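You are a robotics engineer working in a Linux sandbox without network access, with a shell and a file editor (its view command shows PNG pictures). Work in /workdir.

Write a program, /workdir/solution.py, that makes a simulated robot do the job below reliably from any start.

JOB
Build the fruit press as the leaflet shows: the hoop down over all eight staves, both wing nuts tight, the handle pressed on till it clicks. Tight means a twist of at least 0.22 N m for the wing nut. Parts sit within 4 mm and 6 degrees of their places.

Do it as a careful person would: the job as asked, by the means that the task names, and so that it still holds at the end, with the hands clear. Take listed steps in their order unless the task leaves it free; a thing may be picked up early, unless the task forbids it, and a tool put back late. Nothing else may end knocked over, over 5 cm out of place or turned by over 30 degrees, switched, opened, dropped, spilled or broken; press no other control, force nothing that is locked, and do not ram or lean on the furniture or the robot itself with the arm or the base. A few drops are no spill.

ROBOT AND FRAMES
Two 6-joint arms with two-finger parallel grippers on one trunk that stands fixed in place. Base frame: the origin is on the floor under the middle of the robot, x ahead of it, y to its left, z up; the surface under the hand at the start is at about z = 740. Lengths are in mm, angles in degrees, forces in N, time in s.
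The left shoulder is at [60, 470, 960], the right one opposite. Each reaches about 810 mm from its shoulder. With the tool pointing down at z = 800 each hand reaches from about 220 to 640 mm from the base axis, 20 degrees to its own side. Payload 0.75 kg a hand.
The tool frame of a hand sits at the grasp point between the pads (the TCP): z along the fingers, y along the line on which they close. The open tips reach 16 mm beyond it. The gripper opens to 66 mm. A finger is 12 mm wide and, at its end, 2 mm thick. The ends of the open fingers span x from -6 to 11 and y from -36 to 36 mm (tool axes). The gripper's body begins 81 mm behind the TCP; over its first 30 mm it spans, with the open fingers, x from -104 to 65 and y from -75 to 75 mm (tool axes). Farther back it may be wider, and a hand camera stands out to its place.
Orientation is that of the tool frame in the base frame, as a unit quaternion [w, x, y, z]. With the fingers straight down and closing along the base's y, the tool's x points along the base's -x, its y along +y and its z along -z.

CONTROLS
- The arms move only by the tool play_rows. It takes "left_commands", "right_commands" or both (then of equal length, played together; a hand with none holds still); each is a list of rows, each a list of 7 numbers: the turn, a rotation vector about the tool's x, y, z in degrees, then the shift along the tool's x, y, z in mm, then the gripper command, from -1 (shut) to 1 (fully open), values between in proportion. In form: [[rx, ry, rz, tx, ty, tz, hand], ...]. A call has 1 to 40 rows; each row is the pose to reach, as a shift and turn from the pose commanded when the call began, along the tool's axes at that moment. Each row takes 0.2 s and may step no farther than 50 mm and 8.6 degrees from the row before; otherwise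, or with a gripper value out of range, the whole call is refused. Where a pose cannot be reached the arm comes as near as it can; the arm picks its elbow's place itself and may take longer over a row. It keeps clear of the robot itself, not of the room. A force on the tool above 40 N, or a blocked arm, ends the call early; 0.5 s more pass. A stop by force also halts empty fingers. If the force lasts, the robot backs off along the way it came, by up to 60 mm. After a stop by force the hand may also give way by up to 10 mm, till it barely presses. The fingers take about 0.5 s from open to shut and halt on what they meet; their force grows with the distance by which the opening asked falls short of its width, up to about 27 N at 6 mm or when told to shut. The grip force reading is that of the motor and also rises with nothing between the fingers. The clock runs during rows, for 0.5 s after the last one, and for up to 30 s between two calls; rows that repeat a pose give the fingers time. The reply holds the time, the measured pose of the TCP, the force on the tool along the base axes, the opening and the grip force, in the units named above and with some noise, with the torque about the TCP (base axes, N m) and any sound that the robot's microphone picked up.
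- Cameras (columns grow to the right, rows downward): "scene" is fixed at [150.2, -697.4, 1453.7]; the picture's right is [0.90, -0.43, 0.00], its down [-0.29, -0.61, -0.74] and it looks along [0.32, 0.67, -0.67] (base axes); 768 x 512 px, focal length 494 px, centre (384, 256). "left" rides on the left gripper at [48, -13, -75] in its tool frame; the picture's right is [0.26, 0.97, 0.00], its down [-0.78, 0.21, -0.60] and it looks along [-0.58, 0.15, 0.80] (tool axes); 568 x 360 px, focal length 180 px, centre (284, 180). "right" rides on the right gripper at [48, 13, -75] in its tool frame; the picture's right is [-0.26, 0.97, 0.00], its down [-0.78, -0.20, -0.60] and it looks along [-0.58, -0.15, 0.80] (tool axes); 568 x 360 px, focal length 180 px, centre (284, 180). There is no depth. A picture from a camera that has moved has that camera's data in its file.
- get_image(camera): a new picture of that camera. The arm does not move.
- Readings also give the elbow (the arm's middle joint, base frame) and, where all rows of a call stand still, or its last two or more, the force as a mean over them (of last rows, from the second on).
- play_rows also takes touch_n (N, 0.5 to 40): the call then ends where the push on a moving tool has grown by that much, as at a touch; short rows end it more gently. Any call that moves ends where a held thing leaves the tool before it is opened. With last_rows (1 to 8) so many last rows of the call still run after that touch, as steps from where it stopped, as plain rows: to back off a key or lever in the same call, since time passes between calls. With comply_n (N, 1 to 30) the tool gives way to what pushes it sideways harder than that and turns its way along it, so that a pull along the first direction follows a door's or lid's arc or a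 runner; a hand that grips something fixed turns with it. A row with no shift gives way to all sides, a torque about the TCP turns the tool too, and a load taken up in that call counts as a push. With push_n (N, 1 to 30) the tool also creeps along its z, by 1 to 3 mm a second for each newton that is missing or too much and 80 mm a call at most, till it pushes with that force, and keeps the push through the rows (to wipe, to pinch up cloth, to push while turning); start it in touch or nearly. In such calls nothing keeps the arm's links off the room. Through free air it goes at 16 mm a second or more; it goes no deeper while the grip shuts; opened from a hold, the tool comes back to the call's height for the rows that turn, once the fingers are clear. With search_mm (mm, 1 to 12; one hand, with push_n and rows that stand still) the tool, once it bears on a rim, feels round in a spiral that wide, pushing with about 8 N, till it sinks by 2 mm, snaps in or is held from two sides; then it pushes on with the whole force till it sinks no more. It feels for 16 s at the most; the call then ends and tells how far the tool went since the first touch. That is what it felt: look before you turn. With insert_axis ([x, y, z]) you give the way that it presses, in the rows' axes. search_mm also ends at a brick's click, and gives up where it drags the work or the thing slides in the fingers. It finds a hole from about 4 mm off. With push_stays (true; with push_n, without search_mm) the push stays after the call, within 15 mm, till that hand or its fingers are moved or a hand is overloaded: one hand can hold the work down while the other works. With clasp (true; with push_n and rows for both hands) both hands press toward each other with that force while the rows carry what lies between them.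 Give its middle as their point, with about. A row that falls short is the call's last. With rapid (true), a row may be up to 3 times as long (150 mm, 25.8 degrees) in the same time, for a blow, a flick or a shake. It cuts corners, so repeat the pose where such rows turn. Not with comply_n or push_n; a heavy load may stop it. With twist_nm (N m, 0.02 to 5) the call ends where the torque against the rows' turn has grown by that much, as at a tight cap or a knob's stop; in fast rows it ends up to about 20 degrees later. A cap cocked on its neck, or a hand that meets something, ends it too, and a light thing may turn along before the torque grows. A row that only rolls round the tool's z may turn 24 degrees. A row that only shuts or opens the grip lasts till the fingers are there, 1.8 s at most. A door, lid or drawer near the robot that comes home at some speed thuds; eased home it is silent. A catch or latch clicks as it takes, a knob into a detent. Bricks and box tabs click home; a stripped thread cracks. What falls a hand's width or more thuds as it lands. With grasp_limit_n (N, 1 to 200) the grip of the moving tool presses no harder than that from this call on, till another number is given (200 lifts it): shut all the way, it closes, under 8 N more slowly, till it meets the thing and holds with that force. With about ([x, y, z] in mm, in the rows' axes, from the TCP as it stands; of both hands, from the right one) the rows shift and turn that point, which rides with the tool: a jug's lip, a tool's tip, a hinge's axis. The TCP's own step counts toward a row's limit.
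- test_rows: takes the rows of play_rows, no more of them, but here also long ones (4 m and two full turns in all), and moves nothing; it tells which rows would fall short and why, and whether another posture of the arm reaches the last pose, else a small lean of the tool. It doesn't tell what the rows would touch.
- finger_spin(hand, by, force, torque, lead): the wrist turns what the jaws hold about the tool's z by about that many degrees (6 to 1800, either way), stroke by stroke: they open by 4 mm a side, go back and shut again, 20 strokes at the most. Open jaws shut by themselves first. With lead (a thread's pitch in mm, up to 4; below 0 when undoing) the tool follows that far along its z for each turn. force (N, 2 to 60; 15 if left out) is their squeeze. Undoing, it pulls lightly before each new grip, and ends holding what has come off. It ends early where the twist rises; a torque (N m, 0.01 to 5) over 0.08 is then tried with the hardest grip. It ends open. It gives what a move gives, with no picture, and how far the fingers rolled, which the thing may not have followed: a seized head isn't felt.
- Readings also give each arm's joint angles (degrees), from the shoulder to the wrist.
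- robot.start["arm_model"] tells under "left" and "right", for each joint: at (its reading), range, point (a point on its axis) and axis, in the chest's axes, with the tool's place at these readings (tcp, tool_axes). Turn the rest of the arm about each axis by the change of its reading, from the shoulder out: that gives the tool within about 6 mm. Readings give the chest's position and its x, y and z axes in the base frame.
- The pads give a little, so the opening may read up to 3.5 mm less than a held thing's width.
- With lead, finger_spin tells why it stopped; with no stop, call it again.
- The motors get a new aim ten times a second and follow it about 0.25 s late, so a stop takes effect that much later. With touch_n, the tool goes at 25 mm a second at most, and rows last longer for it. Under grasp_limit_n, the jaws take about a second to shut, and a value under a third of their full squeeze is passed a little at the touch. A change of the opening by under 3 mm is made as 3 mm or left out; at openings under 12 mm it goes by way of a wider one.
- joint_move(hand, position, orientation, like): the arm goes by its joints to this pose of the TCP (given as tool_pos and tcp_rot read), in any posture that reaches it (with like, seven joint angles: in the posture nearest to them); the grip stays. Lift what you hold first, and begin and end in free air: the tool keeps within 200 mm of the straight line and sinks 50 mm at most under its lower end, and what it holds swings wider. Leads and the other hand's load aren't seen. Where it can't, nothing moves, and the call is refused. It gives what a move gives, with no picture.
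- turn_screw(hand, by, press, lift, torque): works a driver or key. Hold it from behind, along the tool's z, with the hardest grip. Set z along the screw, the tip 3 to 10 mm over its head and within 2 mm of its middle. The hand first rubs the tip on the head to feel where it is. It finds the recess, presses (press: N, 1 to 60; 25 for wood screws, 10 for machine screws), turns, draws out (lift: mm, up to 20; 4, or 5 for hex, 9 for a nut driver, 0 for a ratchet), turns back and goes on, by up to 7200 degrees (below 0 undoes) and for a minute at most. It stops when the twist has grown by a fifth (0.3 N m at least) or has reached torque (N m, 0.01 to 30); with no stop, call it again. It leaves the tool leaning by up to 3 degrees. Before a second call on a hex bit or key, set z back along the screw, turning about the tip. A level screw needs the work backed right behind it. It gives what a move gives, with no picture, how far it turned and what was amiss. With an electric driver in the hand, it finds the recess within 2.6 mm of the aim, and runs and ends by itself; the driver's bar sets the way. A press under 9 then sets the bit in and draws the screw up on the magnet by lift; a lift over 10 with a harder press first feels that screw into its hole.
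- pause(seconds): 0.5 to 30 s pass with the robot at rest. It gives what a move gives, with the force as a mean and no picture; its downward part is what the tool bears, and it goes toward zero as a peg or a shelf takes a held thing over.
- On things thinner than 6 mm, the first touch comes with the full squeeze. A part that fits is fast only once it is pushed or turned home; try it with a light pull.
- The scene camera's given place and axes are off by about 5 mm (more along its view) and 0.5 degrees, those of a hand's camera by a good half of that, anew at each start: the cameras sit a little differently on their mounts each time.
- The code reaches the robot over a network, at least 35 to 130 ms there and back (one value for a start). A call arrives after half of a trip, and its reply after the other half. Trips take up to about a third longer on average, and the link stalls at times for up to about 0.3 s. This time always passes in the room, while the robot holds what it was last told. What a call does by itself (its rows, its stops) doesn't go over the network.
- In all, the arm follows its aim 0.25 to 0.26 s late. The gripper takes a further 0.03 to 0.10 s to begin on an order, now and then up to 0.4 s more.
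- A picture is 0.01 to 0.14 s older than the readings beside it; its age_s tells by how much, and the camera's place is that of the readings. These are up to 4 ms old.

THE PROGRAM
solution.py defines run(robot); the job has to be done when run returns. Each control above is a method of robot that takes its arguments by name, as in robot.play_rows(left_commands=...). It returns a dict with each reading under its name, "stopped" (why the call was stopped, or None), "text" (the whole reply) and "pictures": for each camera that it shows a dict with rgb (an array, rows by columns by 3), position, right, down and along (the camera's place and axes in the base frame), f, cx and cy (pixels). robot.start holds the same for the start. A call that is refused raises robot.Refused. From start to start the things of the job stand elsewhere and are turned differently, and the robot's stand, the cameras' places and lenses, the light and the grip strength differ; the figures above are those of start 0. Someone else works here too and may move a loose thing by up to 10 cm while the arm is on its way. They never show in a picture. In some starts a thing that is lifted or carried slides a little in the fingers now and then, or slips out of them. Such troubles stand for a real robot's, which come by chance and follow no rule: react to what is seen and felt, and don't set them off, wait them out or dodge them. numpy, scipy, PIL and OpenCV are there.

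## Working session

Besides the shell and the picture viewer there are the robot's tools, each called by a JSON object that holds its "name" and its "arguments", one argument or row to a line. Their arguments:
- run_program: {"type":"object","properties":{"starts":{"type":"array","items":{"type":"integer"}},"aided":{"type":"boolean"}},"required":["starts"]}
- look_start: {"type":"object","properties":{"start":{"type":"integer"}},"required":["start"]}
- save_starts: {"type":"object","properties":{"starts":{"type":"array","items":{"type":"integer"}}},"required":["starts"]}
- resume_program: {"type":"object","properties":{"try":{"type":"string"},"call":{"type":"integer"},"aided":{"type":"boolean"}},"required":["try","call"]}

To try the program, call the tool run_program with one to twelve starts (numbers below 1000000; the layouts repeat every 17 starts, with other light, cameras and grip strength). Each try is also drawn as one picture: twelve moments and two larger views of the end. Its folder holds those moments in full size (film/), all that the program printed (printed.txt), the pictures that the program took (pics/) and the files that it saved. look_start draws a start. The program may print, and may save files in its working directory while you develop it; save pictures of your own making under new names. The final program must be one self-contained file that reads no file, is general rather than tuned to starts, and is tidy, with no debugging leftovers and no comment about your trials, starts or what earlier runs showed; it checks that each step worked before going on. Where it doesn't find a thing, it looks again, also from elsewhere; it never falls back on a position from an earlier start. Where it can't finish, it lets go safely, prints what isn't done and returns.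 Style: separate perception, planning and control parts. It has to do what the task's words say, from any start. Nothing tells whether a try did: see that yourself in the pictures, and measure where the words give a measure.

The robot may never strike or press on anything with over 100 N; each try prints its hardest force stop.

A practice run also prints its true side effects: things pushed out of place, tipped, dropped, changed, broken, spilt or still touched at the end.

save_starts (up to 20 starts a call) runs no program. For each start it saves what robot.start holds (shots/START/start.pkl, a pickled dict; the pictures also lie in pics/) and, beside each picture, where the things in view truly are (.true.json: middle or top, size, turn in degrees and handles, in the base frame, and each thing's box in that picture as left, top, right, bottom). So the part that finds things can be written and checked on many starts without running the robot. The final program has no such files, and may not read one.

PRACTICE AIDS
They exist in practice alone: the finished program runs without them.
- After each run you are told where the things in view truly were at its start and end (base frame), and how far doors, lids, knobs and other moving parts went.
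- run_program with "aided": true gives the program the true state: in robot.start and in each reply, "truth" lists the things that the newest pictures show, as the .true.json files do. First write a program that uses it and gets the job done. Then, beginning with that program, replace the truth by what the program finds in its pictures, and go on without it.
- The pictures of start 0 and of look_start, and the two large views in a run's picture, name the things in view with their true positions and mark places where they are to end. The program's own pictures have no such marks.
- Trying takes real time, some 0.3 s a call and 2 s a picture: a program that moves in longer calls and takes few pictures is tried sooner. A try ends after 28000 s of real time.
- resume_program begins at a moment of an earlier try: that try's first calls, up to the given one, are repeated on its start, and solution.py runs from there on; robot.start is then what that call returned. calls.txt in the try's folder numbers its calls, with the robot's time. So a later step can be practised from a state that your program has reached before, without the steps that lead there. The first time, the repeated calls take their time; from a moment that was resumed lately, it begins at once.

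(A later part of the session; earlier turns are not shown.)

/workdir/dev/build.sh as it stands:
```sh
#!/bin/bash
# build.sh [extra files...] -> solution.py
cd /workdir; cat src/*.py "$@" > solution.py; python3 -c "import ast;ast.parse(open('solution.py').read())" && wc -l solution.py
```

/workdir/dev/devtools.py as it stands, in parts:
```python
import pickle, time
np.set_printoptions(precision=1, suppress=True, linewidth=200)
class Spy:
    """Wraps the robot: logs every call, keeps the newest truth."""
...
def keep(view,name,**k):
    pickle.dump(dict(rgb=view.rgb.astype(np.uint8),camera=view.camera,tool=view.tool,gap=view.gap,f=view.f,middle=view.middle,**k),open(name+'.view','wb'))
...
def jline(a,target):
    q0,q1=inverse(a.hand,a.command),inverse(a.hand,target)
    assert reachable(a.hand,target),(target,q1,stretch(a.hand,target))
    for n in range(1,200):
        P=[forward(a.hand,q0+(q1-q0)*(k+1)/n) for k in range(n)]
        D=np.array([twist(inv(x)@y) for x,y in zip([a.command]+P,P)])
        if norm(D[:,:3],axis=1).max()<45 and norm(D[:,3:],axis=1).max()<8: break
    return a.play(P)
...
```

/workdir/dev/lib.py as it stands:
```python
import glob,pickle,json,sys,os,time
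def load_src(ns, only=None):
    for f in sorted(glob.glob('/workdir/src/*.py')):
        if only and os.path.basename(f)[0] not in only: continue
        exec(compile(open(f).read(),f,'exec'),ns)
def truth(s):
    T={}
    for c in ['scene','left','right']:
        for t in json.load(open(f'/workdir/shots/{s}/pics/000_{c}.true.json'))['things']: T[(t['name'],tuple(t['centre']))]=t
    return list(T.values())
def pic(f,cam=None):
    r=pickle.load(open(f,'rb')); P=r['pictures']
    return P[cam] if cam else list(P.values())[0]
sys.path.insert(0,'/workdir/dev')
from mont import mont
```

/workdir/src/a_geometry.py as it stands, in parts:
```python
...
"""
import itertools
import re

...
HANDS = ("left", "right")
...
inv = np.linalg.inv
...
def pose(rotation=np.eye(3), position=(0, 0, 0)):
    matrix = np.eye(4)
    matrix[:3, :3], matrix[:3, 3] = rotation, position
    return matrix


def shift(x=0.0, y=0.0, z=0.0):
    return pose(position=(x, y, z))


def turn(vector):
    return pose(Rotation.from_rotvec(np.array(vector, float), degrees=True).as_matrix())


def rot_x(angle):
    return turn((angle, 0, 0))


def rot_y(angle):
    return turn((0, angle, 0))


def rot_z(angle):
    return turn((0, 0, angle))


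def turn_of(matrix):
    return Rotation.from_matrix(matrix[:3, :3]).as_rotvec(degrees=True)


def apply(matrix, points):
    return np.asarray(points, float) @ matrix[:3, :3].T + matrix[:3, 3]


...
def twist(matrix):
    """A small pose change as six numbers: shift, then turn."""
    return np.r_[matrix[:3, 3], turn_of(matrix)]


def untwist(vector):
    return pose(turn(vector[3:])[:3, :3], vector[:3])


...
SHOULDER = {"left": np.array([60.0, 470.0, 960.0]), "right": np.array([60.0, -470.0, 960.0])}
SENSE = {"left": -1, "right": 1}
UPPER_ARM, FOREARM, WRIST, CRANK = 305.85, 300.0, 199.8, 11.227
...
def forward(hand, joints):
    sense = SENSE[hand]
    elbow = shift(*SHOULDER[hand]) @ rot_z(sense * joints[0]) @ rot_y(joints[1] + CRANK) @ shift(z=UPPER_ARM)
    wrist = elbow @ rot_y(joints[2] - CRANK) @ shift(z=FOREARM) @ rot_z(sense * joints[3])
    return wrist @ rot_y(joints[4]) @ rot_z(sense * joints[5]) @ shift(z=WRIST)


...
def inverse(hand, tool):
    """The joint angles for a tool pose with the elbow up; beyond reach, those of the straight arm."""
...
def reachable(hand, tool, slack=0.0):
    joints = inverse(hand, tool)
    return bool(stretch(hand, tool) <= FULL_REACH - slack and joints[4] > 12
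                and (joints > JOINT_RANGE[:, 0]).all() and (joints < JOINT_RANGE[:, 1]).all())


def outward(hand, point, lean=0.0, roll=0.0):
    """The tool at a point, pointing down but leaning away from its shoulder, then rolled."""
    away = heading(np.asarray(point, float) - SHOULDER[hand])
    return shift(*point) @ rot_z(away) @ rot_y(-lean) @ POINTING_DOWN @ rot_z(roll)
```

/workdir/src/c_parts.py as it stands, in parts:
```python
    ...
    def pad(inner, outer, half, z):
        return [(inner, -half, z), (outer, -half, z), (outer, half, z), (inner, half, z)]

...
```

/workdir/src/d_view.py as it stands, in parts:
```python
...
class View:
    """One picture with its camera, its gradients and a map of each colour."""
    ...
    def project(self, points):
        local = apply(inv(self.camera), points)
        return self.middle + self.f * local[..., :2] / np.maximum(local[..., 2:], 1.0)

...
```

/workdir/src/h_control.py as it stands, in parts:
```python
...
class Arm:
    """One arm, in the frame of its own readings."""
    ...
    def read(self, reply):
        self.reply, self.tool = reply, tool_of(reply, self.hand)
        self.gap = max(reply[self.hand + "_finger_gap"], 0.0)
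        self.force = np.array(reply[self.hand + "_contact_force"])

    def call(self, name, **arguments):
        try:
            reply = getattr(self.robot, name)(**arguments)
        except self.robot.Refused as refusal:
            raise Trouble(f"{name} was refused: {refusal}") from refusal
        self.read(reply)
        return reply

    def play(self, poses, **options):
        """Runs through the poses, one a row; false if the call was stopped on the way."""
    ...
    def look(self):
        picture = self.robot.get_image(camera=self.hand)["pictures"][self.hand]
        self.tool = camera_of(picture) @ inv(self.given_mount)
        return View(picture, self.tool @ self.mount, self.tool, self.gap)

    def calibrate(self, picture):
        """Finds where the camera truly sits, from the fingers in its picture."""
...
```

```bash
cd /workdir/dev; cat > a_err2.py <<'E'
from calib import *
from scipy.optimize import least_squares
out=pickle.load(open('err.pkl','rb'))
def torques(h,q):
    # rough gravity torques from point masses
    def U(q):
        s=SENSE[h]; e=shift(*SHOULDER[h])@rot_z(s*q[0])@rot_y(q[1]+CRANK)@shift(z=UPPER_ARM); w=e@rot_y(q[2]-CRANK)@shift(z=FOREARM); T=forward(h,q)
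        return 9.81e-3*(1.0*e[2,3]+.6*w[2,3]+.6*apply(T,(-30,0,-110))[2])
    return np.array([(U(q+.01*np.eye(6)[i])-U(q))/np.radians(.01) for i in range(6)])
for key,R in out.items():
    h=key[1]; print(key)
    tq=[torques(h,r[0]) for r in R]
    for name,mask in dict(const=[0]*6+[1]*6+[0]*6+[0]*6,joints=[1]*6+[0]*6+[0]*6+[0]*6,joints_shift=[1]*6+[1]*3+[0]*3+[0]*12,joints_base=[1]*12+[0]*12,joints_shift_tool=[1]*9+[0]*3+[1]*6+[0]*6,joints_shift_sag=[1]*9+[0]*9+[1]*6,all=[1]*24).items():
        mask=np.array(mask,bool)
        def res(x,raw=False):
            p=np.zeros(24); p[mask]=x; E=[]
            for (q,tool,true,sup,c,F0),t in zip(R,tq):
                q=inverse(h,tool)
                T=forward(h,q+p[:6]+p[18:]*t)
                if name=='const': T=pose(turn(p[9:12])[:3,:3]@T[:3,:3],T[:3,3]+p[6:9])
                else: T=shift(*SHOULDER[h])@untwist(p[6:12])@shift(*-SHOULDER[h])@T@untwist(p[12:18])
                E.append(np.r_[true[:3,3]-T[:3,3],turn_of(true@inv(T))])
            E=np.array(E)
            return E if raw else np.r_[(E*[1,1,1,4,4,4]).ravel(),x*.05]
        s=least_squares(res,np.zeros(mask.sum())); print('  ',name,res(s.x,True).std(0).round(2),s.x.round(1))
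E
python3 a_err2.py
```

```text
(12, 'left')
   const [1.79 1.7  1.72 0.52 0.45 0.31] [-2.2  0.1  1.6  0.6 -0.7 -2. ]
   joints [1.81 1.79 2.03 0.31 0.25 0.23] [ 0.3 -0.3  0.1 -0.4  0.1 -1.9]
   joints_shift [1.6  1.54 1.26 0.27 0.26 0.2 ] [-0.8  0.6  0.1 -0.2 -0.7 -3.  -9.3 -2.5  6.1]
   joints_base [1.53 1.55 1.24 0.27 0.26 0.2 ] [-0.4  1.1  0.1  0.  -0.7 -3.  -8.7 -2.4  5.8 -0.3 -0.5  0.4]
   joints_shift_tool [1.28 1.11 1.33 0.2  0.22 0.19] [-0.7  0.7 -0.  -0.1 -0.8 -1.4 -8.4 -1.6  5.8  1.3 -0.5 -1.2 -0.2  0.1  1.4]
   joints_shift_sag [1.21 1.3  1.22 0.29 0.19 0.2 ] [-0.6  0.1  3.2 -0.2 -0.7 -2.9 -7.5 -2.8  3.9  0.  -0.   0.9 -1.4 -1.9  3.5]
   all [1.02 1.05 1.24 0.17 0.2  0.2 ] [-0.3  1.4  3.4  0.2 -0.8 -1.4 -6.3 -1.3  4.8 -0.5 -0.9  0.3  1.4 -0.6 -0.4 -0.2  0.1  1.4 -0.   0.   0.9 -0.2 -1.4  2.3]
(12, 'right')
   const [1.59 2.43 0.93 0.28 0.28 0.29] [ 0.3 -2.2  2.4 -0.2 -0.5 -1.4]
   joints [1.68 2.18 1.17 0.16 0.16 0.18] [ 0.1 -0.3  0.  -0.8  0.1  1.6]
   joints_shift [1.42 2.22 0.96 0.16 0.16 0.17] [ 0.4  0.  -0.5 -0.8  0.2  1.9  0.  -3.  -0.1]
   joints_base [1.49 1.99 0.71 0.19 0.18 0.16] [ 0.2 -0.1 -0.4 -1.3  0.1  1.9 -1.4 -2.1  0.9  0.2  0.5  0.2]
   joints_shift_tool [0.8  0.98 0.89 0.13 0.15 0.17] [ 0.6  0.1 -0.4 -0.8  0.1  1.   1.7 -3.7 -2.6  1.8  1.3 -3.6  0.1  0.1  1. ]
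   joints_shift_sag [1.21 1.6  0.83 0.23 0.19 0.17] [ 0.4 -0.3 -2.6 -0.8  0.3  1.9  0.8 -3.  -0.6  0.  -0.  -0.6 -1.6 -0.7  1.3]
   all [0.79 0.81 0.69 0.16 0.17 0.15] [ 0.3  0.  -1.8 -1.1  0.2  1.   0.7 -3.2 -2.3  0.2  0.2  0.3  1.4  1.3 -3.4  0.1 -0.   1.  -0.  -0.  -0.4 -0.8  0.1  0.5]
(13, 'left')
   const [1.63 1.18 1.17 0.22 0.4  0.39] [ 2.8  5.  -0.9  2.1 -0.8 -0.3]
   joints [1.81 1.37 0.79 0.19 0.27 0.18] [ 0.2  0.4 -0.5 -2.1  1.2 -0. ]
   joints_shift [1.08 0.91 0.77 0.16 0.23 0.17] [ 1.1  0.3  0.6 -2.2  0.3  0.9  6.3  4.2  5.2]
   joints_base [1.08 0.88 0.78 0.15 0.23 0.17] [ 0.6  0.1  0.6 -2.3  0.2  0.9  5.7  4.   5.4  0.1  0.3 -0.5]
   joints_shift_tool [0.9  0.68 0.77 0.13 0.17 0.17] [ 1.1  0.3  0.5 -2.2  0.3  0.5  6.7  4.5  4.3  0.8  0.3 -0.4 -0.1  0.1 -0.5]
   joints_shift_sag [0.94 0.71 0.77 0.18 0.16 0.17] [ 1.1  0.4  0.4 -2.2  0.2  0.9  6.2  4.6  5.3  0.   0.  -0.  -1.2 -0.4  1.7]
   all [0.89 0.66 0.78 0.12 0.16 0.18] [ 0.6  0.8  0.1 -2.   0.3  0.4  6.5  5.1  4.7 -0.1 -0.2 -0.5  0.8  0.2 -0.6 -0.1  0.1 -0.5 -0.   0.  -0.1 -0.3  0.   0.8]
(13, 'right')
   const [1.62 1.14 1.03 0.82 0.41 0.37] [-1.5  1.1  0.8 -3.1 -2.5  4.2]
   joints [1.44 1.64 0.91 0.21 0.28 0.21] [ 1.4  0.1 -0.3 -3.3  0.5 -2.9]
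   joints_shift [0.9  0.73 0.86 0.19 0.21 0.16] [ 0.2  0.4  0.  -3.  -0.2 -4.  -7.4  6.   3.9]
   joints_base [0.83 0.7  0.71 0.2  0.19 0.18] [ 0.1 -0.1  0.  -3.3 -0.2 -3.9 -8.1  6.1  4.5 -0.2  0.5  0.1]
   joints_shift_tool [0.72 0.62 0.72 0.1  0.12 0.14] [ 0.5  0.4 -0.2 -3.1  0.1 -1.9 -6.   4.5  1.4 -0.1  0.8 -1.8  0.1  0.2 -1.9]
   joints_shift_sag [0.97 0.73 0.82 0.14 0.18 0.12] [ 0.3  0.3 -1.2 -3.1 -0.3 -3.9 -6.8  5.6  4.4 -0.  -0.  -0.4 -0.7 -0.1  2.5]
   all [0.68 0.61 0.6  0.11 0.13 0.13] [ 0.2  0.6 -1.  -3.3 -0.  -1.9 -7.1  4.9  2.1  0.1  0.2  0.2  0.1  0.7 -2.3  0.1  0.3 -1.9 -0.   0.  -0.2  0.5  0.6  1.1]
```

```bash
cd /workdir/dev; cat > a_servo.py <<'E'
from calib import *
for s in (0,9):
    D=pickle.load(open(f'/workdir/runs/005_start{s}/servo.pkl','rb'))
    print(s,len(D))
    for i in range(1,34 if s==0 else 0):
        h,q,T,j,f,tq,t,p=D[i]; qm=inverse(h,T); q0=inverse(h,D[i-1][2])
        print(p,'dcmd',(q-D[i-1][1]).round(2),'moved',(qm-q0).round(2),'lag',(q-qm).round(2),np.round(f))
E
python3 a_servo.py
```

```text
0 180
0 dcmd [ 0.65  0.47 -0.35 -0.63 -0.31  0.02] moved [ 0.71  0.06  0.2  -0.48 -0.15  0.18] lag [ 0.54  0.69 -0.72 -0.09  0.24  0.59] [-2. -2. -0.]
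0 dcmd [-1.96 -0.32 -2.07  0.03  1.7  -1.23] moved [-1.24  0.09 -1.99 -0.12  1.67 -0.67] lag [-0.18  0.28 -0.8   0.06  0.27  0.03] [-4. -6. -2.]
0 dcmd [ 0.31  0.78 -0.1   1.02 -0.5   0.26] moved [ 0.04  0.77 -0.57  1.02 -0.07  0.08] lag [ 0.09  0.29 -0.32  0.06 -0.16  0.21] [-3. -6. -2.]
1 dcmd [0. 0. 0. 0. 0. 0.] moved [ 0.    0.08 -0.15 -0.    0.07  0.  ] lag [ 0.09  0.21 -0.17  0.06 -0.23  0.21] [-4. -5. -2.]
0 dcmd [ 3.33 -0.6  -1.64 -3.5  -0.66  0.52] moved [ 3.15  0.02 -1.34 -3.16 -0.81  0.14] lag [ 0.28 -0.41 -0.46 -0.27 -0.08  0.59] [-0. -4. -2.]
0 dcmd [-0.5  -0.1  -0.08  0.27  0.11  0.18] moved [ 0.04 -0.05 -0.07 -0.05 -0.03  0.5 ] lag [-0.27 -0.47 -0.47  0.05  0.05  0.27] [ 1. -1. -1.]
0 dcmd [-2.47 -0.06  2.62  3.09  0.76 -0.23] moved [-2.65  0.07  2.43  2.95  0.15  0.02] lag [-0.09 -0.6  -0.28  0.18  0.67  0.01] [5. 7. 0.]
0 dcmd [ 1.01  0.59  0.2  -0.24  1.09  1.47] moved [0.32 0.02 0.05 0.06 1.32 0.66] lag [ 0.6  -0.03 -0.13 -0.11  0.44  0.82] [3. 3. 1.]
0 dcmd [ 4.66  1.41  0.56 -3.99 -0.6  -0.11] moved [ 4.98  0.53  0.83 -4.04 -0.69  0.52] lag [ 0.28  0.85 -0.4  -0.05  0.53  0.19] [1. 0. 2.]
0 dcmd [-0.64  0.2   0.21  0.35 -0.59 -0.33] moved [-0.01  0.28  0.06 -0.1  -0.4   0.02] lag [-0.36  0.78 -0.25  0.4   0.33 -0.16] [-0.  0.  1.]
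0 dcmd [-4.94 -2.4  -0.59  3.08  0.74 -1.74] moved [-5.19 -0.95 -0.15  3.37  0.82 -1.73] lag [-0.11 -0.68 -0.7   0.11  0.25 -0.17] [ 3.  4. -1.]
1 dcmd [0. 0. 0. 0. 0. 0.] moved [-0.05 -0.26  0.19  0.09 -0.28 -0.17] lag [-0.05 -0.42 -0.88  0.02  0.53 -0.  ] [ 3.  5. -1.]
0 dcmd [ 1.19  0.99  0.48 -1.65  0.04  0.51] moved [ 0.66  0.11 -0.2  -1.45  0.65  0.08] lag [ 0.48  0.46 -0.2  -0.18 -0.09  0.44] [-2. -2. -0.]
0 dcmd [ 2.   -1.68  4.3  -2.11 -2.16  2.4 ] moved [ 2.12 -0.48  3.8  -2.14 -2.02  2.57] lag [ 0.36 -0.74  0.3  -0.15 -0.22  0.26] [4. 7. 1.]
0 dcmd [ 0.02  1.    0.09 -0.32 -0.19 -0.55] moved [ 0.04 -0.06  0.34 -0.41 -0.52 -0.22] lag [ 0.34  0.32  0.05 -0.06  0.12 -0.06] [2. 3. 2.]
0 dcmd [-3.55  0.05 -5.33  4.8   1.87 -1.58] moved [-3.06  0.17 -4.96  4.47  2.26 -1.78] lag [-0.15  0.2  -0.32  0.26 -0.27  0.14] [-3. -5. -1.]
0 dcmd [-0.22  1.18 -0.32 -0.55  0.19  0.77] moved [ 0.05  1.   -0.42 -0.44  0.09  0.42] lag [-0.41  0.38 -0.22  0.14 -0.17  0.49] [-3. -5. -1.]
0 dcmd [ 1.21 -2.19 -3.93 -4.17  1.62  1.52] moved [ 0.4  -0.84 -3.54 -3.7   1.24  1.51] lag [ 0.39 -0.96 -0.62 -0.33  0.21  0.5 ] [-0.  0. -3.]
0 dcmd [-0.08 -0.54  0.44 -0.64 -0.36  0.31] moved [ 0.07 -0.08 -0.38 -0.71  0.31  0.51] lag [ 0.24 -1.41  0.2  -0.26 -0.46  0.3 ] [ 1.  2. -2.]
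1 dcmd [0. 0. 0. 0. 0. 0.] moved [ 0.05 -0.28  0.02 -0.33 -0.08  0.16] lag [ 0.19 -1.14  0.17  0.08 -0.39  0.14] [ 2.  2. -1.]
0 dcmd [-1.3   1.49  3.35  4.89 -1.18 -3.2 ] moved [-0.77  0.13  3.12  4.73 -1.29 -2.78] lag [-0.34  0.22  0.4   0.24 -0.27 -0.28] [2. 2. 2.]
0 dcmd [ 0.52 -0.57  1.07  0.54  0.63  0.87] moved [ 0.03 -0.12  1.24  0.52  0.17  0.23] lag [ 0.15 -0.23  0.23  0.27  0.19  0.36] [3. 4. 2.]
0 dcmd [ 2.74  1.76 -0.61 -4.87 -1.01 -3.26] moved [ 2.58  0.92 -0.   -4.36 -0.76 -2.48] lag [ 0.31  0.61 -0.38 -0.24 -0.06 -0.42] [-3. -5. -1.]
0 dcmd [-0.71  0.13 -0.28 -0.51 -0.52  0.13] moved [-0.13  0.22 -0.21 -0.62 -0.56 -0.06] lag [-0.27  0.51 -0.46 -0.14 -0.02 -0.23] [-3. -7. -1.]
0 dcmd [-1.51 -1.13  0.05  5.21  1.49  2.63] moved [-1.49 -0.01 -0.4   4.87  1.81  2.14] lag [-0.29 -0.61 -0.    0.21 -0.35  0.27] [-1. -2. -2.]
0 dcmd [-1.77  0.92  0.25  0.32  0.28  0.29] moved [-1.85 -0.01  0.37  0.36 -0.51  0.18] lag [-0.21  0.33 -0.11  0.17  0.44  0.37] [2. 3. 1.]
0 dcmd [ 2.59 -1.72 -5.95 -1.06 -3.25  2.49] moved [ 1.78 -0.96 -4.97 -0.81 -3.14  2.29] lag [ 0.6  -0.44 -1.1  -0.09  0.33  0.58] [ 2.  2. -1.]
1 dcmd [0. 0. 0. 0. 0. 0.] moved [ 0.07  0.09 -0.32 -0.01  0.23  0.07] lag [ 0.54 -0.53 -0.79 -0.08  0.1   0.51] [ 3.  4. -1.]
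0 dcmd [-0.14  0.04 -0.42 -0.26 -0.01 -0.74] moved [-0.01 -0.07  0.07 -0.29 -0.18  0.  ] lag [ 0.4  -0.42 -1.28 -0.04  0.27 -0.24] [-0.  0. -3.]
0 dcmd [-44.78 -39.31  72.25  -6.61 -26.07 -48.26] moved [-44.86 -39.56  71.91  -5.39 -26.54 -49.09] lag [ 0.48 -0.17 -0.94 -1.27  0.74  0.6 ] [-2. -1. -2.]
0 dcmd [-0.27 -0.12  0.91 -0.02  0.04 -0.74] moved [ 0.06 -0.03  0.07 -0.15 -0.15 -0.65] lag [ 0.15 -0.26 -0.1  -1.14  0.93  0.51] [ 4.  1. -0.]
0 dcmd [ 0.02  0.46  3.08  7.24 -1.22  1.78] moved [-0.14  0.11  2.66  7.   -0.53  1.18] lag [ 0.32  0.1   0.32 -0.9   0.24  1.12] [1. 0. 2.]
0 dcmd [ 0.46 -0.11 -1.11  0.77 -1.45 -0.18] moved [ 0.05 -0.02  0.    1.01 -1.67 -0.08] lag [ 0.73  0.   -0.78 -1.14  0.46  1.02] [-2. -1. -1.]
9 180
```

```bash
cd /workdir
cat > dev/e6.py <<'E'
def run(robot):
    robot=Spy(robot); A={h:Arm(robot,h) for h in HANDS}; out={}
    jline(A['right'],outward('right',[250,-400,1080]))
    a=A['left']; h='left'
    T0=outward(h,[330,20,1000],10,30); jline(a,T0); q0=inverse(h,T0)
    def rec(tag,q): out.setdefault(tag,[]).append(np.r_[a.reply['t'],q,inverse(h,a.tool),a.force])
    for i in range(24): a.call('pause',seconds=.5); rec('still',q0)
    for j in (0,1,2,3,4):
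        q=q0.copy(); d=[.12,.25,.2,.12,.12][j]
        for s in [1]*8+[-1]*14+[1]*6:
            q[j]+=s*d; a.play([forward(h,q)]); rec(f'ramp{j}',q)
    rng=np.random.default_rng(0); b=np.array([.6,1.3,1.,.5,.5,.6])
    for mode,(n,per,amp) in dict(d1=(20,2,1.3),d2=(24,4,1.2),d3=(12,2,1.2)).items():
        for i in range(12):
            q=q0+rng.normal(size=6)*.5
            P=[forward(h,q+b*amp*(1-k/n)*(1 if k%per<per/2 else -1)) for k in range(n)]+[forward(h,q)]
            a.play(P); rec(mode,q)
    pickle.dump(out,open('servo.pkl','wb'))
E
dev/build.sh dev/devtools.py dev/e6.py
```

```text
681 solution.py
```

{"name": "run_program", "arguments": {
  "starts": [13],
  "aided": true
}}

```text
start 13: the program crashed; ended at 146 s after 167 calls; force stops 0; side effects: none; picture: runs/008_start13/film.png
truly, at the start (base frame, mm): press foot middle [565.0, -31.0, 845.0], turned -90.0 degrees; strainer disc middle [388.0, -223.0, 753.0], turned -101.0 degrees; stave middle [436.0, 231.0, 802.0], turned -98.0 degrees; stave middle [486.0, 224.0, 802.0], turned -98.0 degrees; stave middle [536.0, 217.0, 802.0], turned -98.0 degrees; stave middle [585.0, 210.0, 802.0], turned -98.0 degrees; stave middle [427.0, 162.0, 802.0], turned -98.0 degrees; stave middle [476.0, 155.0, 802.0], turned -98.0 degrees; stave middle [526.0, 148.0, 802.0], turned -98.0 degrees; stave middle [575.0, 141.0, 802.0], turned -98.0 degrees; hoop middle [402.0, -378.0, 749.0], turned 178.0 degrees; press head middle [647.0, -346.0, 800.0], turned -81.0 degrees; wing nut middle [302.0, -81.0, 749.0], turned -2.0 degrees; wing nut middle [315.0, 42.0, 749.0], turned 147.0 degrees; press handle middle [743.0, 227.0, 751.0], turned -88.0 degrees; stave rack middle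 [506.0, 186.0, 753.0], turned -98.0 degrees
truly, at the end (base frame, mm): press foot middle [565.0, -31.0, 845.0], turned -90.0 degrees; strainer disc middle [388.0, -223.0, 753.0], turned -101.0 degrees; stave middle [436.0, 231.0, 802.0], turned -98.0 degrees; stave middle [486.0, 224.0, 802.0], turned -98.0 degrees; stave middle [536.0, 217.0, 802.0], turned -98.0 degrees; stave middle [585.0, 210.0, 802.0], turned -98.0 degrees; stave middle [427.0, 162.0, 802.0], turned -98.0 degrees; stave middle [476.0, 155.0, 802.0], turned -98.0 degrees; stave middle [526.0, 148.0, 802.0], turned -98.0 degrees; stave middle [575.0, 141.0, 802.0], turned -98.0 degrees; hoop middle [402.0, -378.0, 749.0], turned 178.0 degrees; press head middle [647.0, -346.0, 800.0], turned -81.0 degrees; wing nut middle [302.0, -81.0, 749.0], turned -2.0 degrees; wing nut middle [315.0, 42.0, 749.0], turned 147.0 degrees; press handle middle [743.0, 227.0, 751.0], turned -88.0 degrees; stave rack middle [506.0, 186.0, 753.0], turned -98.0 degrees
Traceback (most recent call last):
  File "solution.py", line 581, in call
    reply = getattr(self.robot, name)(**arguments)
  File "solution.py", line 634, in f
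    r=getattr(s.r,name)(**k); s.n+=1
Refused: row 2 steps farther than a row can; nothing moved

The above exception was the direct cause of the following exception:

Traceback (most recent call last):
  File "solution.py", line 680, in run
    a.play(P); rec(mode,q)
    ~~~~~~^^^
  File "solution.py", line 596, in play
    reply = self.call("play_rows", **{self.hand + "_commands": rows}, **options)
  File "solution.py", line 583, in call
    raise Trouble(f"{name} was refused: {refusal}") from refusal
<run_path>.Trouble: play_rows was refused: row 2 steps farther than a row can; nothing moved
```

```bash
cd /workdir/dev; cat > a_s2.py <<'E'
from calib import *
D=pickle.load(open(sorted(glob.glob('/workdir/runs/*/servo.pkl'))[-1],'rb'))
for k,R in D.items():
    R=np.array(R); q,m=R[:,1:7],R[:,7:13]; print(k)
    if k.startswith('ramp'):
        j=int(k[4]); print(' cmd',(q[:,j]-q[0,j]).round(2)); print(' got',(m[:,j]-q[0,j]).round(2)); print(' others sd',(m-q).std(0).round(2))
    elif k=='still':
        print((m-q).T.round(2))
    else:
        E=np.array([forward('left',b)[:3,3]-forward('left',a)[:3,3] for a,b in zip(q,m)])
        print((m-q).mean(0).round(2),(m-q).std(0).round(2),E.mean(0),E.std(0))
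E
python3 a_s2.py
```

```text
Traceback (most recent call last):
  File "/workdir/dev/a_s2.py", line 3, in <module>
    for k,R in D.items():
               ^^^^^^^
AttributeError: 'list' object has no attribute 'items'
```

```bash
cd /workdir; python3 - <<'E'
s=open('dev/e6.py').read()
s=s[:s.index("    rng=np")]+'''    pickle.dump(out,open('servo.pkl','wb'))
    rng=np.random.default_rng(0); b=np.array([.6,1.3,-1.,.5,.5,.6])
    for mode,(n,per,amp) in dict(d1=(20,2,1.),d2=(24,4,1.2),d3=(12,2,1.),d4=(12,4,1.2),d0=(1,2,0)).items():
        for i in range(12):
            q=q0+rng.normal(size=6)*.5
            P=[forward(h,q)]+[forward(h,q+b*amp*(1-k/n)*np.cos(2*np.pi*k/per)) for k in range(n)]+[forward(h,q)]
            a.play(P); rec(mode,q)
        pickle.dump(out,open('servo.pkl','wb'))
'''
open('dev/e6.py','w').write(s)
E
dev/build.sh dev/devtools.py dev/e6.py
```

```text
682 solution.py
```

{"name": "run_program", "arguments": {
  "starts": [13],
  "aided": true
}}

```text
start 13: the program ran to its end; ended at 372 s after 226 calls; force stops 0; side effects: none; picture: runs/009_start13/film.png
truly, at the start (base frame, mm): press foot middle [565.0, -31.0, 845.0], turned -90.0 degrees; strainer disc middle [388.0, -223.0, 753.0], turned -101.0 degrees; stave middle [436.0, 231.0, 802.0], turned -98.0 degrees; stave middle [486.0, 224.0, 802.0], turned -98.0 degrees; stave middle [536.0, 217.0, 802.0], turned -98.0 degrees; stave middle [585.0, 210.0, 802.0], turned -98.0 degrees; stave middle [427.0, 162.0, 802.0], turned -98.0 degrees; stave middle [476.0, 155.0, 802.0], turned -98.0 degrees; stave middle [526.0, 148.0, 802.0], turned -98.0 degrees; stave middle [575.0, 141.0, 802.0], turned -98.0 degrees; hoop middle [402.0, -378.0, 749.0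], turned 178.0 degrees; press head middle [647.0, -346.0, 800.0], turned -81.0 degrees; wing nut middle [302.0, -81.0, 749.0], turned -2.0 degrees; wing nut middle [315.0, 42.0, 749.0], turned 147.0 degrees; press handle middle [743.0, 227.0, 751.0], turned -88.0 degrees; stave rack middle [506.0, 186.0, 753.0], turned -98.0 degrees
truly, at the end (base frame, mm): press foot middle [565.0, -31.0, 845.0], turned -90.0 degrees; strainer disc middle [388.0, -223.0, 753.0], turned -101.0 degrees; stave middle [436.0, 231.0, 802.0], turned -98.0 degrees; stave middle [486.0, 224.0, 802.0], turned -98.0 degrees; stave middle [536.0, 217.0, 802.0], turned -98.0 degrees; stave middle [585.0, 210.0, 802.0], turned -98.0 degrees; stave middle [427.0, 162.0, 802.0], turned -98.0 degrees; stave middle [476.0, 155.0, 802.0], turned -98.0 degrees; stave middle [526.0, 148.0, 802.0], turned -98.0 degrees; stave middle [575.0, 141.0, 802.0], turned -98.0 degrees; hoop middle [402.0, -378.0, 749.0], turned 178.0 degrees; press head middle [647.0, -346.0, 800.0], turned -81.0 degrees; wing nut middle [302.0, -81.0, 749.0], turned -2.0 degrees; wing nut middle [315.0, 42.0, 749.0], turned 147.0 degrees; press handle middle [743.0, 227.0, 751.0], turned -88.0 degrees; stave rack middle [506.0, 186.0, 753.0], turned -98.0 degrees
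```

```bash
cd /workdir/dev; python3 a_s2.py
```

```text
still
[[-0.09 -0.08 -0.08 -0.07 -0.07 -0.07 -0.07 -0.06 -0.06 -0.05 -0.05 -0.06 -0.06 -0.04 -0.04 -0.04 -0.04 -0.04 -0.03 -0.03 -0.03 -0.03 -0.03 -0.03]
 [-0.2  -0.18 -0.13 -0.11 -0.09 -0.1  -0.08 -0.06 -0.06 -0.04 -0.02 -0.01  0.01  0.05  0.05  0.07  0.07  0.07  0.09  0.09  0.11  0.11  0.11  0.11]
 [ 0.63  0.58  0.47  0.44  0.39  0.42  0.37  0.34  0.34  0.3   0.27  0.25  0.22  0.17  0.17  0.14  0.14  0.16  0.12  0.12  0.09  0.11  0.11  0.11]
 [-0.43 -0.43 -0.43 -0.43 -0.43 -0.46 -0.46 -0.46 -0.46 -0.46 -0.46 -0.46 -0.45 -0.45 -0.45 -0.45 -0.45 -0.45 -0.45 -0.45 -0.45 -0.45 -0.45 -0.45]
 [-0.16 -0.13 -0.08 -0.06 -0.03 -0.16 -0.13 -0.12 -0.12 -0.1  -0.09 -0.08 -0.07 -0.07 -0.07 -0.05 -0.05 -0.07 -0.06 -0.06 -0.05 -0.06 -0.06 -0.06]
 [ 0.54  0.55  0.55  0.55  0.56  0.56  0.56  0.57  0.57  0.57  0.58  0.57  0.41  0.42  0.42  0.42  0.42  0.42  0.43  0.43  0.44  0.44  0.44  0.44]]
ramp0
 cmd [ 0.    0.12  0.24  0.36  0.48  0.6   0.72  0.84  0.72  0.6   0.48  0.36  0.24  0.12  0.   -0.12 -0.24 -0.36 -0.48 -0.6  -0.72 -0.84 -0.72 -0.6  -0.48 -0.36 -0.24 -0.12]
 got [-0.15 -0.11  0.07  0.26  0.44  0.5   0.56  0.72  0.73  0.73  0.73  0.7   0.68  0.67  0.36  0.2  -0.   -0.02  0.04 -0.16 -0.26 -0.52 -0.52 -0.52 -0.52 -0.48 -0.49 -0.32]
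 others sd [0.25 0.05 0.07 0.09 0.1  0.15]
ramp1
 cmd [ 0.    0.25  0.5   0.75  1.    1.25  1.5   1.75  1.5   1.25  1.    0.75  0.5   0.25  0.   -0.25 -0.5  -0.75 -1.   -1.25 -1.5  -1.75 -1.5  -1.25 -1.   -0.75 -0.5  -0.25]
 got [-0.14 -0.05 -0.03  0.05  0.7   0.84  1.16  1.25  1.28  1.36  1.38  1.3   1.23  1.17  1.17  0.78  0.57  0.31  0.29 -0.18 -0.27 -0.61 -0.69 -0.74 -0.7  -0.8  -0.71 -0.53]
 others sd [0.06 0.65 0.14 0.1  0.26 0.05]
ramp2
 cmd [ 0.   0.2  0.4  0.6  0.8  1.   1.2  1.4  1.2  1.   0.8  0.6  0.4  0.2  0.  -0.2 -0.4 -0.6 -0.8 -1.  -1.2 -1.4 -1.2 -1.  -0.8 -0.6 -0.4 -0.2]
 got [ 0.12  0.04  0.51  0.49  0.91  1.32  1.23  1.27  1.77  1.7   1.27  1.39  0.81  0.37  0.61  0.39  0.15 -0.02 -0.15 -0.61 -0.96 -1.04 -1.23 -0.96 -0.9  -0.82 -0.37 -0.02]
 others sd [0.03 0.09 0.29 0.09 0.18 0.05]
ramp3
 cmd [ 0.    0.12  0.24  0.36  0.48  0.6   0.72  0.84  0.72  0.6   0.48  0.36  0.24  0.12 -0.   -0.12 -0.24 -0.36 -0.48 -0.6  -0.72 -0.84 -0.72 -0.6  -0.48 -0.36 -0.24 -0.12]
 got [-0.58 -0.45 -0.45 -0.45 -0.45  0.02  0.02  0.02  0.02  0.02  0.02  0.02  0.02  0.02 -0.3  -0.33 -0.69 -0.72 -0.72 -0.76 -1.15 -1.18 -1.18 -1.18 -1.03 -1.03 -1.02 -1.05]
 others sd [0.01 0.04 0.08 0.23 0.25 0.05]
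ramp4
 cmd [ 0.    0.12  0.24  0.36  0.48  0.6   0.72  0.84  0.72  0.6   0.48  0.36  0.24  0.12  0.   -0.12 -0.24 -0.36 -0.48 -0.6  -0.72 -0.84 -0.72 -0.6  -0.48 -0.36 -0.24 -0.12]
 got [ 0.24  0.24  0.15  0.06  0.03 -0.05  0.46  0.49  0.49  0.51  0.5   0.59  0.33  0.33  0.31 -0.08 -0.07 -0.31 -0.2  -0.17 -0.39 -0.82 -0.8  -0.91 -0.45 -0.41 -0.41 -0.16]
 others sd [0.02 0.04 0.13 0.08 0.25 0.05]
d1
[ 0.09  0.45  0.31 -0.52  0.02  0.08] [0.04 0.14 0.21 0.09 0.28 0.11] [ 0.34  1.25 -5.98] [0.62 0.56 1.58]
d2
[ 0.06  0.35  0.33 -0.46  0.03  0.07] [0.06 0.14 0.2  0.09 0.17 0.16] [ 0.35  1.45 -5.11] [0.41 0.92 0.75]
d3
[ 0.12  0.53  0.32 -0.48  0.1   0.08] [0.06 0.22 0.22 0.09 0.17 0.14] [-0.08  1.26 -6.78] [0.5  0.88 1.36]
d4
[ 0.05  0.38  0.29 -0.46  0.02  0.12] [0.05 0.17 0.26 0.11 0.13 0.16] [ 0.56  1.31 -5.21] [0.66 0.71 1.53]
d0
[ 0.03  0.35  0.27 -0.5   0.01  0.12] [0.21 0.39 0.31 0.13 0.18 0.27] [ 0.8   1.35 -4.8 ] [1.83 1.55 3.82]
```

```bash
cd /workdir
python3 - <<'E'
s=open('src/a_geometry.py').read()
old=s[s.index("def rot_x(angle):"):s.index("def turn_of(matrix):")]
new='''def rot_about(axis, angle):
    matrix, a, b = np.eye(4), (axis + 1) % 3, (axis + 2) % 3
    matrix[a, a] = matrix[b, b] = math.cos(math.radians(angle))
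    matrix[b, a] = math.sin(math.radians(angle))
    matrix[a, b] = -matrix[b, a]
    return matrix


rot_x, rot_y, rot_z = (functools.partial(rot_about, axis) for axis in range(3))


'''
s=s.replace(old,new).replace("import itertools\n","import functools\nimport itertools\nimport math\n")
open('src/a_geometry.py','w').write(s)
E
cat > dev/e7.py <<'E'
def quat(T):
    x,y,z,w=Rotation.from_matrix(T[:3,:3]).as_quat(); return [w,x,y,z]
def run(robot):
    robot=Spy(robot); A={h:Arm(robot,h) for h in HANDS}; out={}
    for h in HANDS:
        A[h].calibrate(robot.start['pictures'][h])
        T=outward(h,[250,-SENSE[h]*400,1080]); r=A[h].call('joint_move',hand=h,position=T[:3,3].tolist(),orientation=quat(T)); A[h].command=T
    print(r['text'])
    a=A['right']; h='right'
    for z in (770,900,1050):
      for y in (-300,-150,0,80):
        s=''
        for x in (150,180,210,240,270):
          for roll in (0,180):
            T=outward(h,[x,y,z],0,roll*.9)
            if not reachable(h,T): s+='-'; continue
            c=twist(inv(a.command)@T); t=robot.r.test_rows(right_commands=[[*c[3:],*c[:3],1]])['text']
            s+='.' if 'every row is in reach' in t else 'B' if 'body' in t else '?'
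            if s[-1]!='.': last=t
          s+=' '
        print(z,y,s)
    print(last)
    # gripper pictures
    L=A['left']
    jline(L,outward('left',[330,130,1100],45,0))
    for i,roll in enumerate((-135,-90,-45,0,45,90,135)):
        jline(a,outward(h,[340,-70,1000],0,roll)); v=L.look(); keep(v,f'g{i}',other=a.tool,ogap=a.gap)
        if i in(1,3): keep(View(robot.get_image(camera='scene')['pictures']['scene']),f's{i}',other=a.tool,ogap=a.gap)
    jline(L,outward('left',[250,400,1080]))
    rng=np.random.default_rng(0); tip=(0,0,88)
    def move(q_from,q,b,n,per):
        P=[forward(h,q_from+(q-q_from)*min(1,(k+1)/max(1,n*.4))+b*(1-k/n)*np.cos(2*np.pi*k/per)) for k in range(n)]+[forward(h,q)]
        a.play(P)
    B=np.array([.6,1.3,-1.,.5,.5,.6])
    for mode,(b,n,per) in dict(plain=(B*0,1,2),small=(B*[.8,.6,.7,1,1,1],8,2),wrist=(B*[1,0,.7,1.2,1.2,1],8,2),mid=(B*.9,12,4)).items():
        E=[]
        for i in range(8):
            T=outward(h,[330+rng.uniform(-30,30),-60+rng.uniform(-30,30),1000],rng.uniform(0,20),rng.uniform(-90,90))
            jline(a,shift(z=20)@T); bias=np.zeros(6); q=inverse(h,a.command); e=[]
            for dz in (10,6,3,3,0,-3):
                qd=inverse(h,shift(z=dz)@T); move(q,qd+bias,b,n,per); q=qd+bias
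                bias=bias+(qd-inverse(h,a.tool))*(.8 if dz>4 else .5)
                e.append(apply(a.tool,tip)-apply(shift(z=dz)@T,tip))
            E.append(e)
        E=np.array(E); print(mode,'lat rms',np.sqrt((E[...,:2]**2).sum(2).mean(0)).round(2),'z rms',np.sqrt((E[...,2]**2).mean(0)).round(2))
E
sed -i 's/precision=1/precision=2/' dev/devtools.py; dev/build.sh dev/devtools.py dev/e7.py
```

```text
709 solution.py
```

{"name": "run_program", "arguments": {
  "starts": [13],
  "aided": true
}}

```text
start 13: the program ran to its end; ended at 544 s after 355 calls; force stops 0; side effects: none; picture: runs/010_start13/film.png
truly, at the start (base frame, mm): press foot middle [565.0, -31.0, 845.0], turned -90.0 degrees; strainer disc middle [388.0, -223.0, 753.0], turned -101.0 degrees; stave middle [436.0, 231.0, 802.0], turned -98.0 degrees; stave middle [486.0, 224.0, 802.0], turned -98.0 degrees; stave middle [536.0, 217.0, 802.0], turned -98.0 degrees; stave middle [585.0, 210.0, 802.0], turned -98.0 degrees; stave middle [427.0, 162.0, 802.0], turned -98.0 degrees; stave middle [476.0, 155.0, 802.0], turned -98.0 degrees; stave middle [526.0, 148.0, 802.0], turned -98.0 degrees; stave middle [575.0, 141.0, 802.0], turned -98.0 degrees; hoop middle [402.0, -378.0, 749.0], turned 178.0 degrees; press head middle [647.0, -346.0, 800.0], turned -81.0 degrees; wing nut middle [302.0, -81.0, 749.0], turned -2.0 degrees; wing nut middle [315.0, 42.0, 749.0], turned 147.0 degrees; press handle middle [743.0, 227.0, 751.0], turned -88.0 degrees; stave rack middle [506.0, 186.0, 753.0], turned -98.0 degrees
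truly, at the end (base frame, mm): press foot middle [565.0, -31.0, 845.0], turned -90.0 degrees; strainer disc middle [388.0, -223.0, 753.0], turned -101.0 degrees; stave middle [436.0, 231.0, 802.0], turned -98.0 degrees; stave middle [486.0, 224.0, 802.0], turned -98.0 degrees; stave middle [536.0, 217.0, 802.0], turned -98.0 degrees; stave middle [585.0, 210.0, 802.0], turned -98.0 degrees; stave middle [427.0, 162.0, 802.0], turned -98.0 degrees; stave middle [476.0, 155.0, 802.0], turned -98.0 degrees; stave middle [526.0, 148.0, 802.0], turned -98.0 degrees; stave middle [575.0, 141.0, 802.0], turned -98.0 degrees; hoop middle [402.0, -378.0, 749.0], turned 178.0 degrees; press head middle [647.0, -346.0, 800.0], turned -81.0 degrees; wing nut middle [302.0, -81.0, 749.0], turned -2.0 degrees; wing nut middle [315.0, 42.0, 749.0], turned 147.0 degrees; press handle middle [743.0, 227.0, 751.0], turned -88.0 degrees; stave rack middle [506.0, 186.0, 753.0], turned -98.0 degrees
t: 3.2
left_tool_pos: [250.8, 398.8, 1077.1]
left_tcp_rot: [-0.006, 0.174, 0.985, 0.002]
left_contact_force: [2.8, -1.8, 2.1]
left_wrist_torque: [-0.03, -0.07, 0.11]
left_finger_gap: 65.9
left_grip_force: 0.0
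left_joint angles: [20.6, -28.9, 0.0, 114.0, -0.1, 95.6, 0.5]
left_elbow: [-26.9, 502.9, 1251.0]
right_tool_pos: [251.2, -398.7, 1078.1]
right_tcp_rot: [-0.004, -0.176, 0.984, 0.0]
right_contact_force: [2.4, 1.2, 2.1]
right_wrist_torque: [-0.05, -0.04, -0.06]
right_finger_gap: 65.9
right_grip_force: 0.0
right_joint angles: [20.4, -28.9, 0.0, 113.9, 0.1, 95.5, 0.0]
right_elbow: [-27.2, -501.9, 1251.0]
chest position: [0.1, -0.1, 960.1]
chest axes: [[1.0, -0.0001, 0.0], [0.0001, 1.0, 0.0], [0.0, 0.0, 1.0]]
770 -300 BB BB BB .B .. 
770 -150 BB BB BB B. .. 
770 0 BB BB BB B. .. 
770 80 BB BB BB B. .. 
900 -300 .. .. .. .. .. 
900 -150 .. .. .. .. .. 
900 0 .. .. .. .. .. 
900 80 .. .. .. .. -- 
1050 -300 .. .. .. .. .. 
1050 -150 .. .. .. .. .. 
1050 0 .. .. .. .. .. 
1050 80 -- -- -- -- -- 
right hand would fall short: row 1 (row 1: the arm would meet the robot's body; short by 46.0 mm and 4.0 degrees; no clear posture reaches the last pose from here; it does with the tool turned by [13.0, 7.0, 0.0] degrees about the base axes)
plain lat rms [3.45 1.53 1.12 0.91 0.96 0.84] z rms [11.48  5.25  3.12  2.94  2.24  2.14]
small lat rms [3.4  1.47 1.11 1.72 1.21 1.21] z rms [12.21  6.97  2.35  1.19  2.37  3.4 ]
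wrist lat rms [2.91 2.11 1.26 1.46 1.29 1.31] z rms [13.19  5.64  3.13  2.94  1.87  2.25]
mid lat rms [2.83 2.42 2.21 1.34 1.21 1.4 ] z rms [12.35  5.44  1.18  0.78  1.37  1.35]
```

```bash
cd /workdir
cat >> dev/calib.py <<'E'
def loadview(f):
    d=pickle.load(open(f,'rb'))
    v=View(dict(rgb=d['rgb'],f=d['f'],cx=d['middle'][0]+.5,cy=d['middle'][1]+.5),d['camera'],d['tool'],d['gap']); v.d=d
    return v
def tile(ims,cols,out='/workdir/v/a.png'):
    H=max(i.shape[0] for i in ims); W=max(i.shape[1] for i in ims)
    ims=[np.pad(i,((0,H-i.shape[0]+2),(0,W-i.shape[1]+2),(0,0))) for i in ims]
    ims+=[ims[0]*0]*(-len(ims)%cols)
    cv2.imwrite(out,np.vstack([np.hstack(ims[i:i+cols]) for i in range(0,len(ims),cols)]))
E
cat > dev/c_grip.py <<'E'
from calib import *
ims=[]
for i in range(7):
    v=loadview(f'/workdir/runs/010_start13/g{i}.view'); T=v.d['other']
    ims.append((255*(v.rgb[:,:,::-1]/255.)**.5).astype(np.uint8))
    print(v.project(apply(T,[(0,0,0),(0,0,-100)])))
for i in (1,3):
    v=loadview(f'/workdir/runs/010_start13/s{i}.view'); T=v.d['other']; x,y=v.project(apply(T,(0,0,-90))).astype(int); print(x,y)
    ims.append(cv2.resize((255*(v.rgb[max(y-90,0):y+90,max(x-142,0):x+142,::-1]/255.)**.5).astype(np.uint8),None,fx=2,fy=2,interpolation=cv2.INTER_CUBIC))
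tile(ims,3)
E
cd dev; python3 c_grip.py
```

```text
[[191.1  106.7 ]
 [171.76 176.22]]
[[192.34 106.85]
 [172.64 176.48]]
[[192.71 106.41]
 [173.13 176.14]]
[[193.18 105.89]
 [173.33 175.53]]
[[192.46 105.62]
 [173.21 175.42]]
[[192.57 105.68]
 [173.19 175.35]]
[[192.88 105.61]
 [173.35 175.4 ]]
280 115
280 115
```

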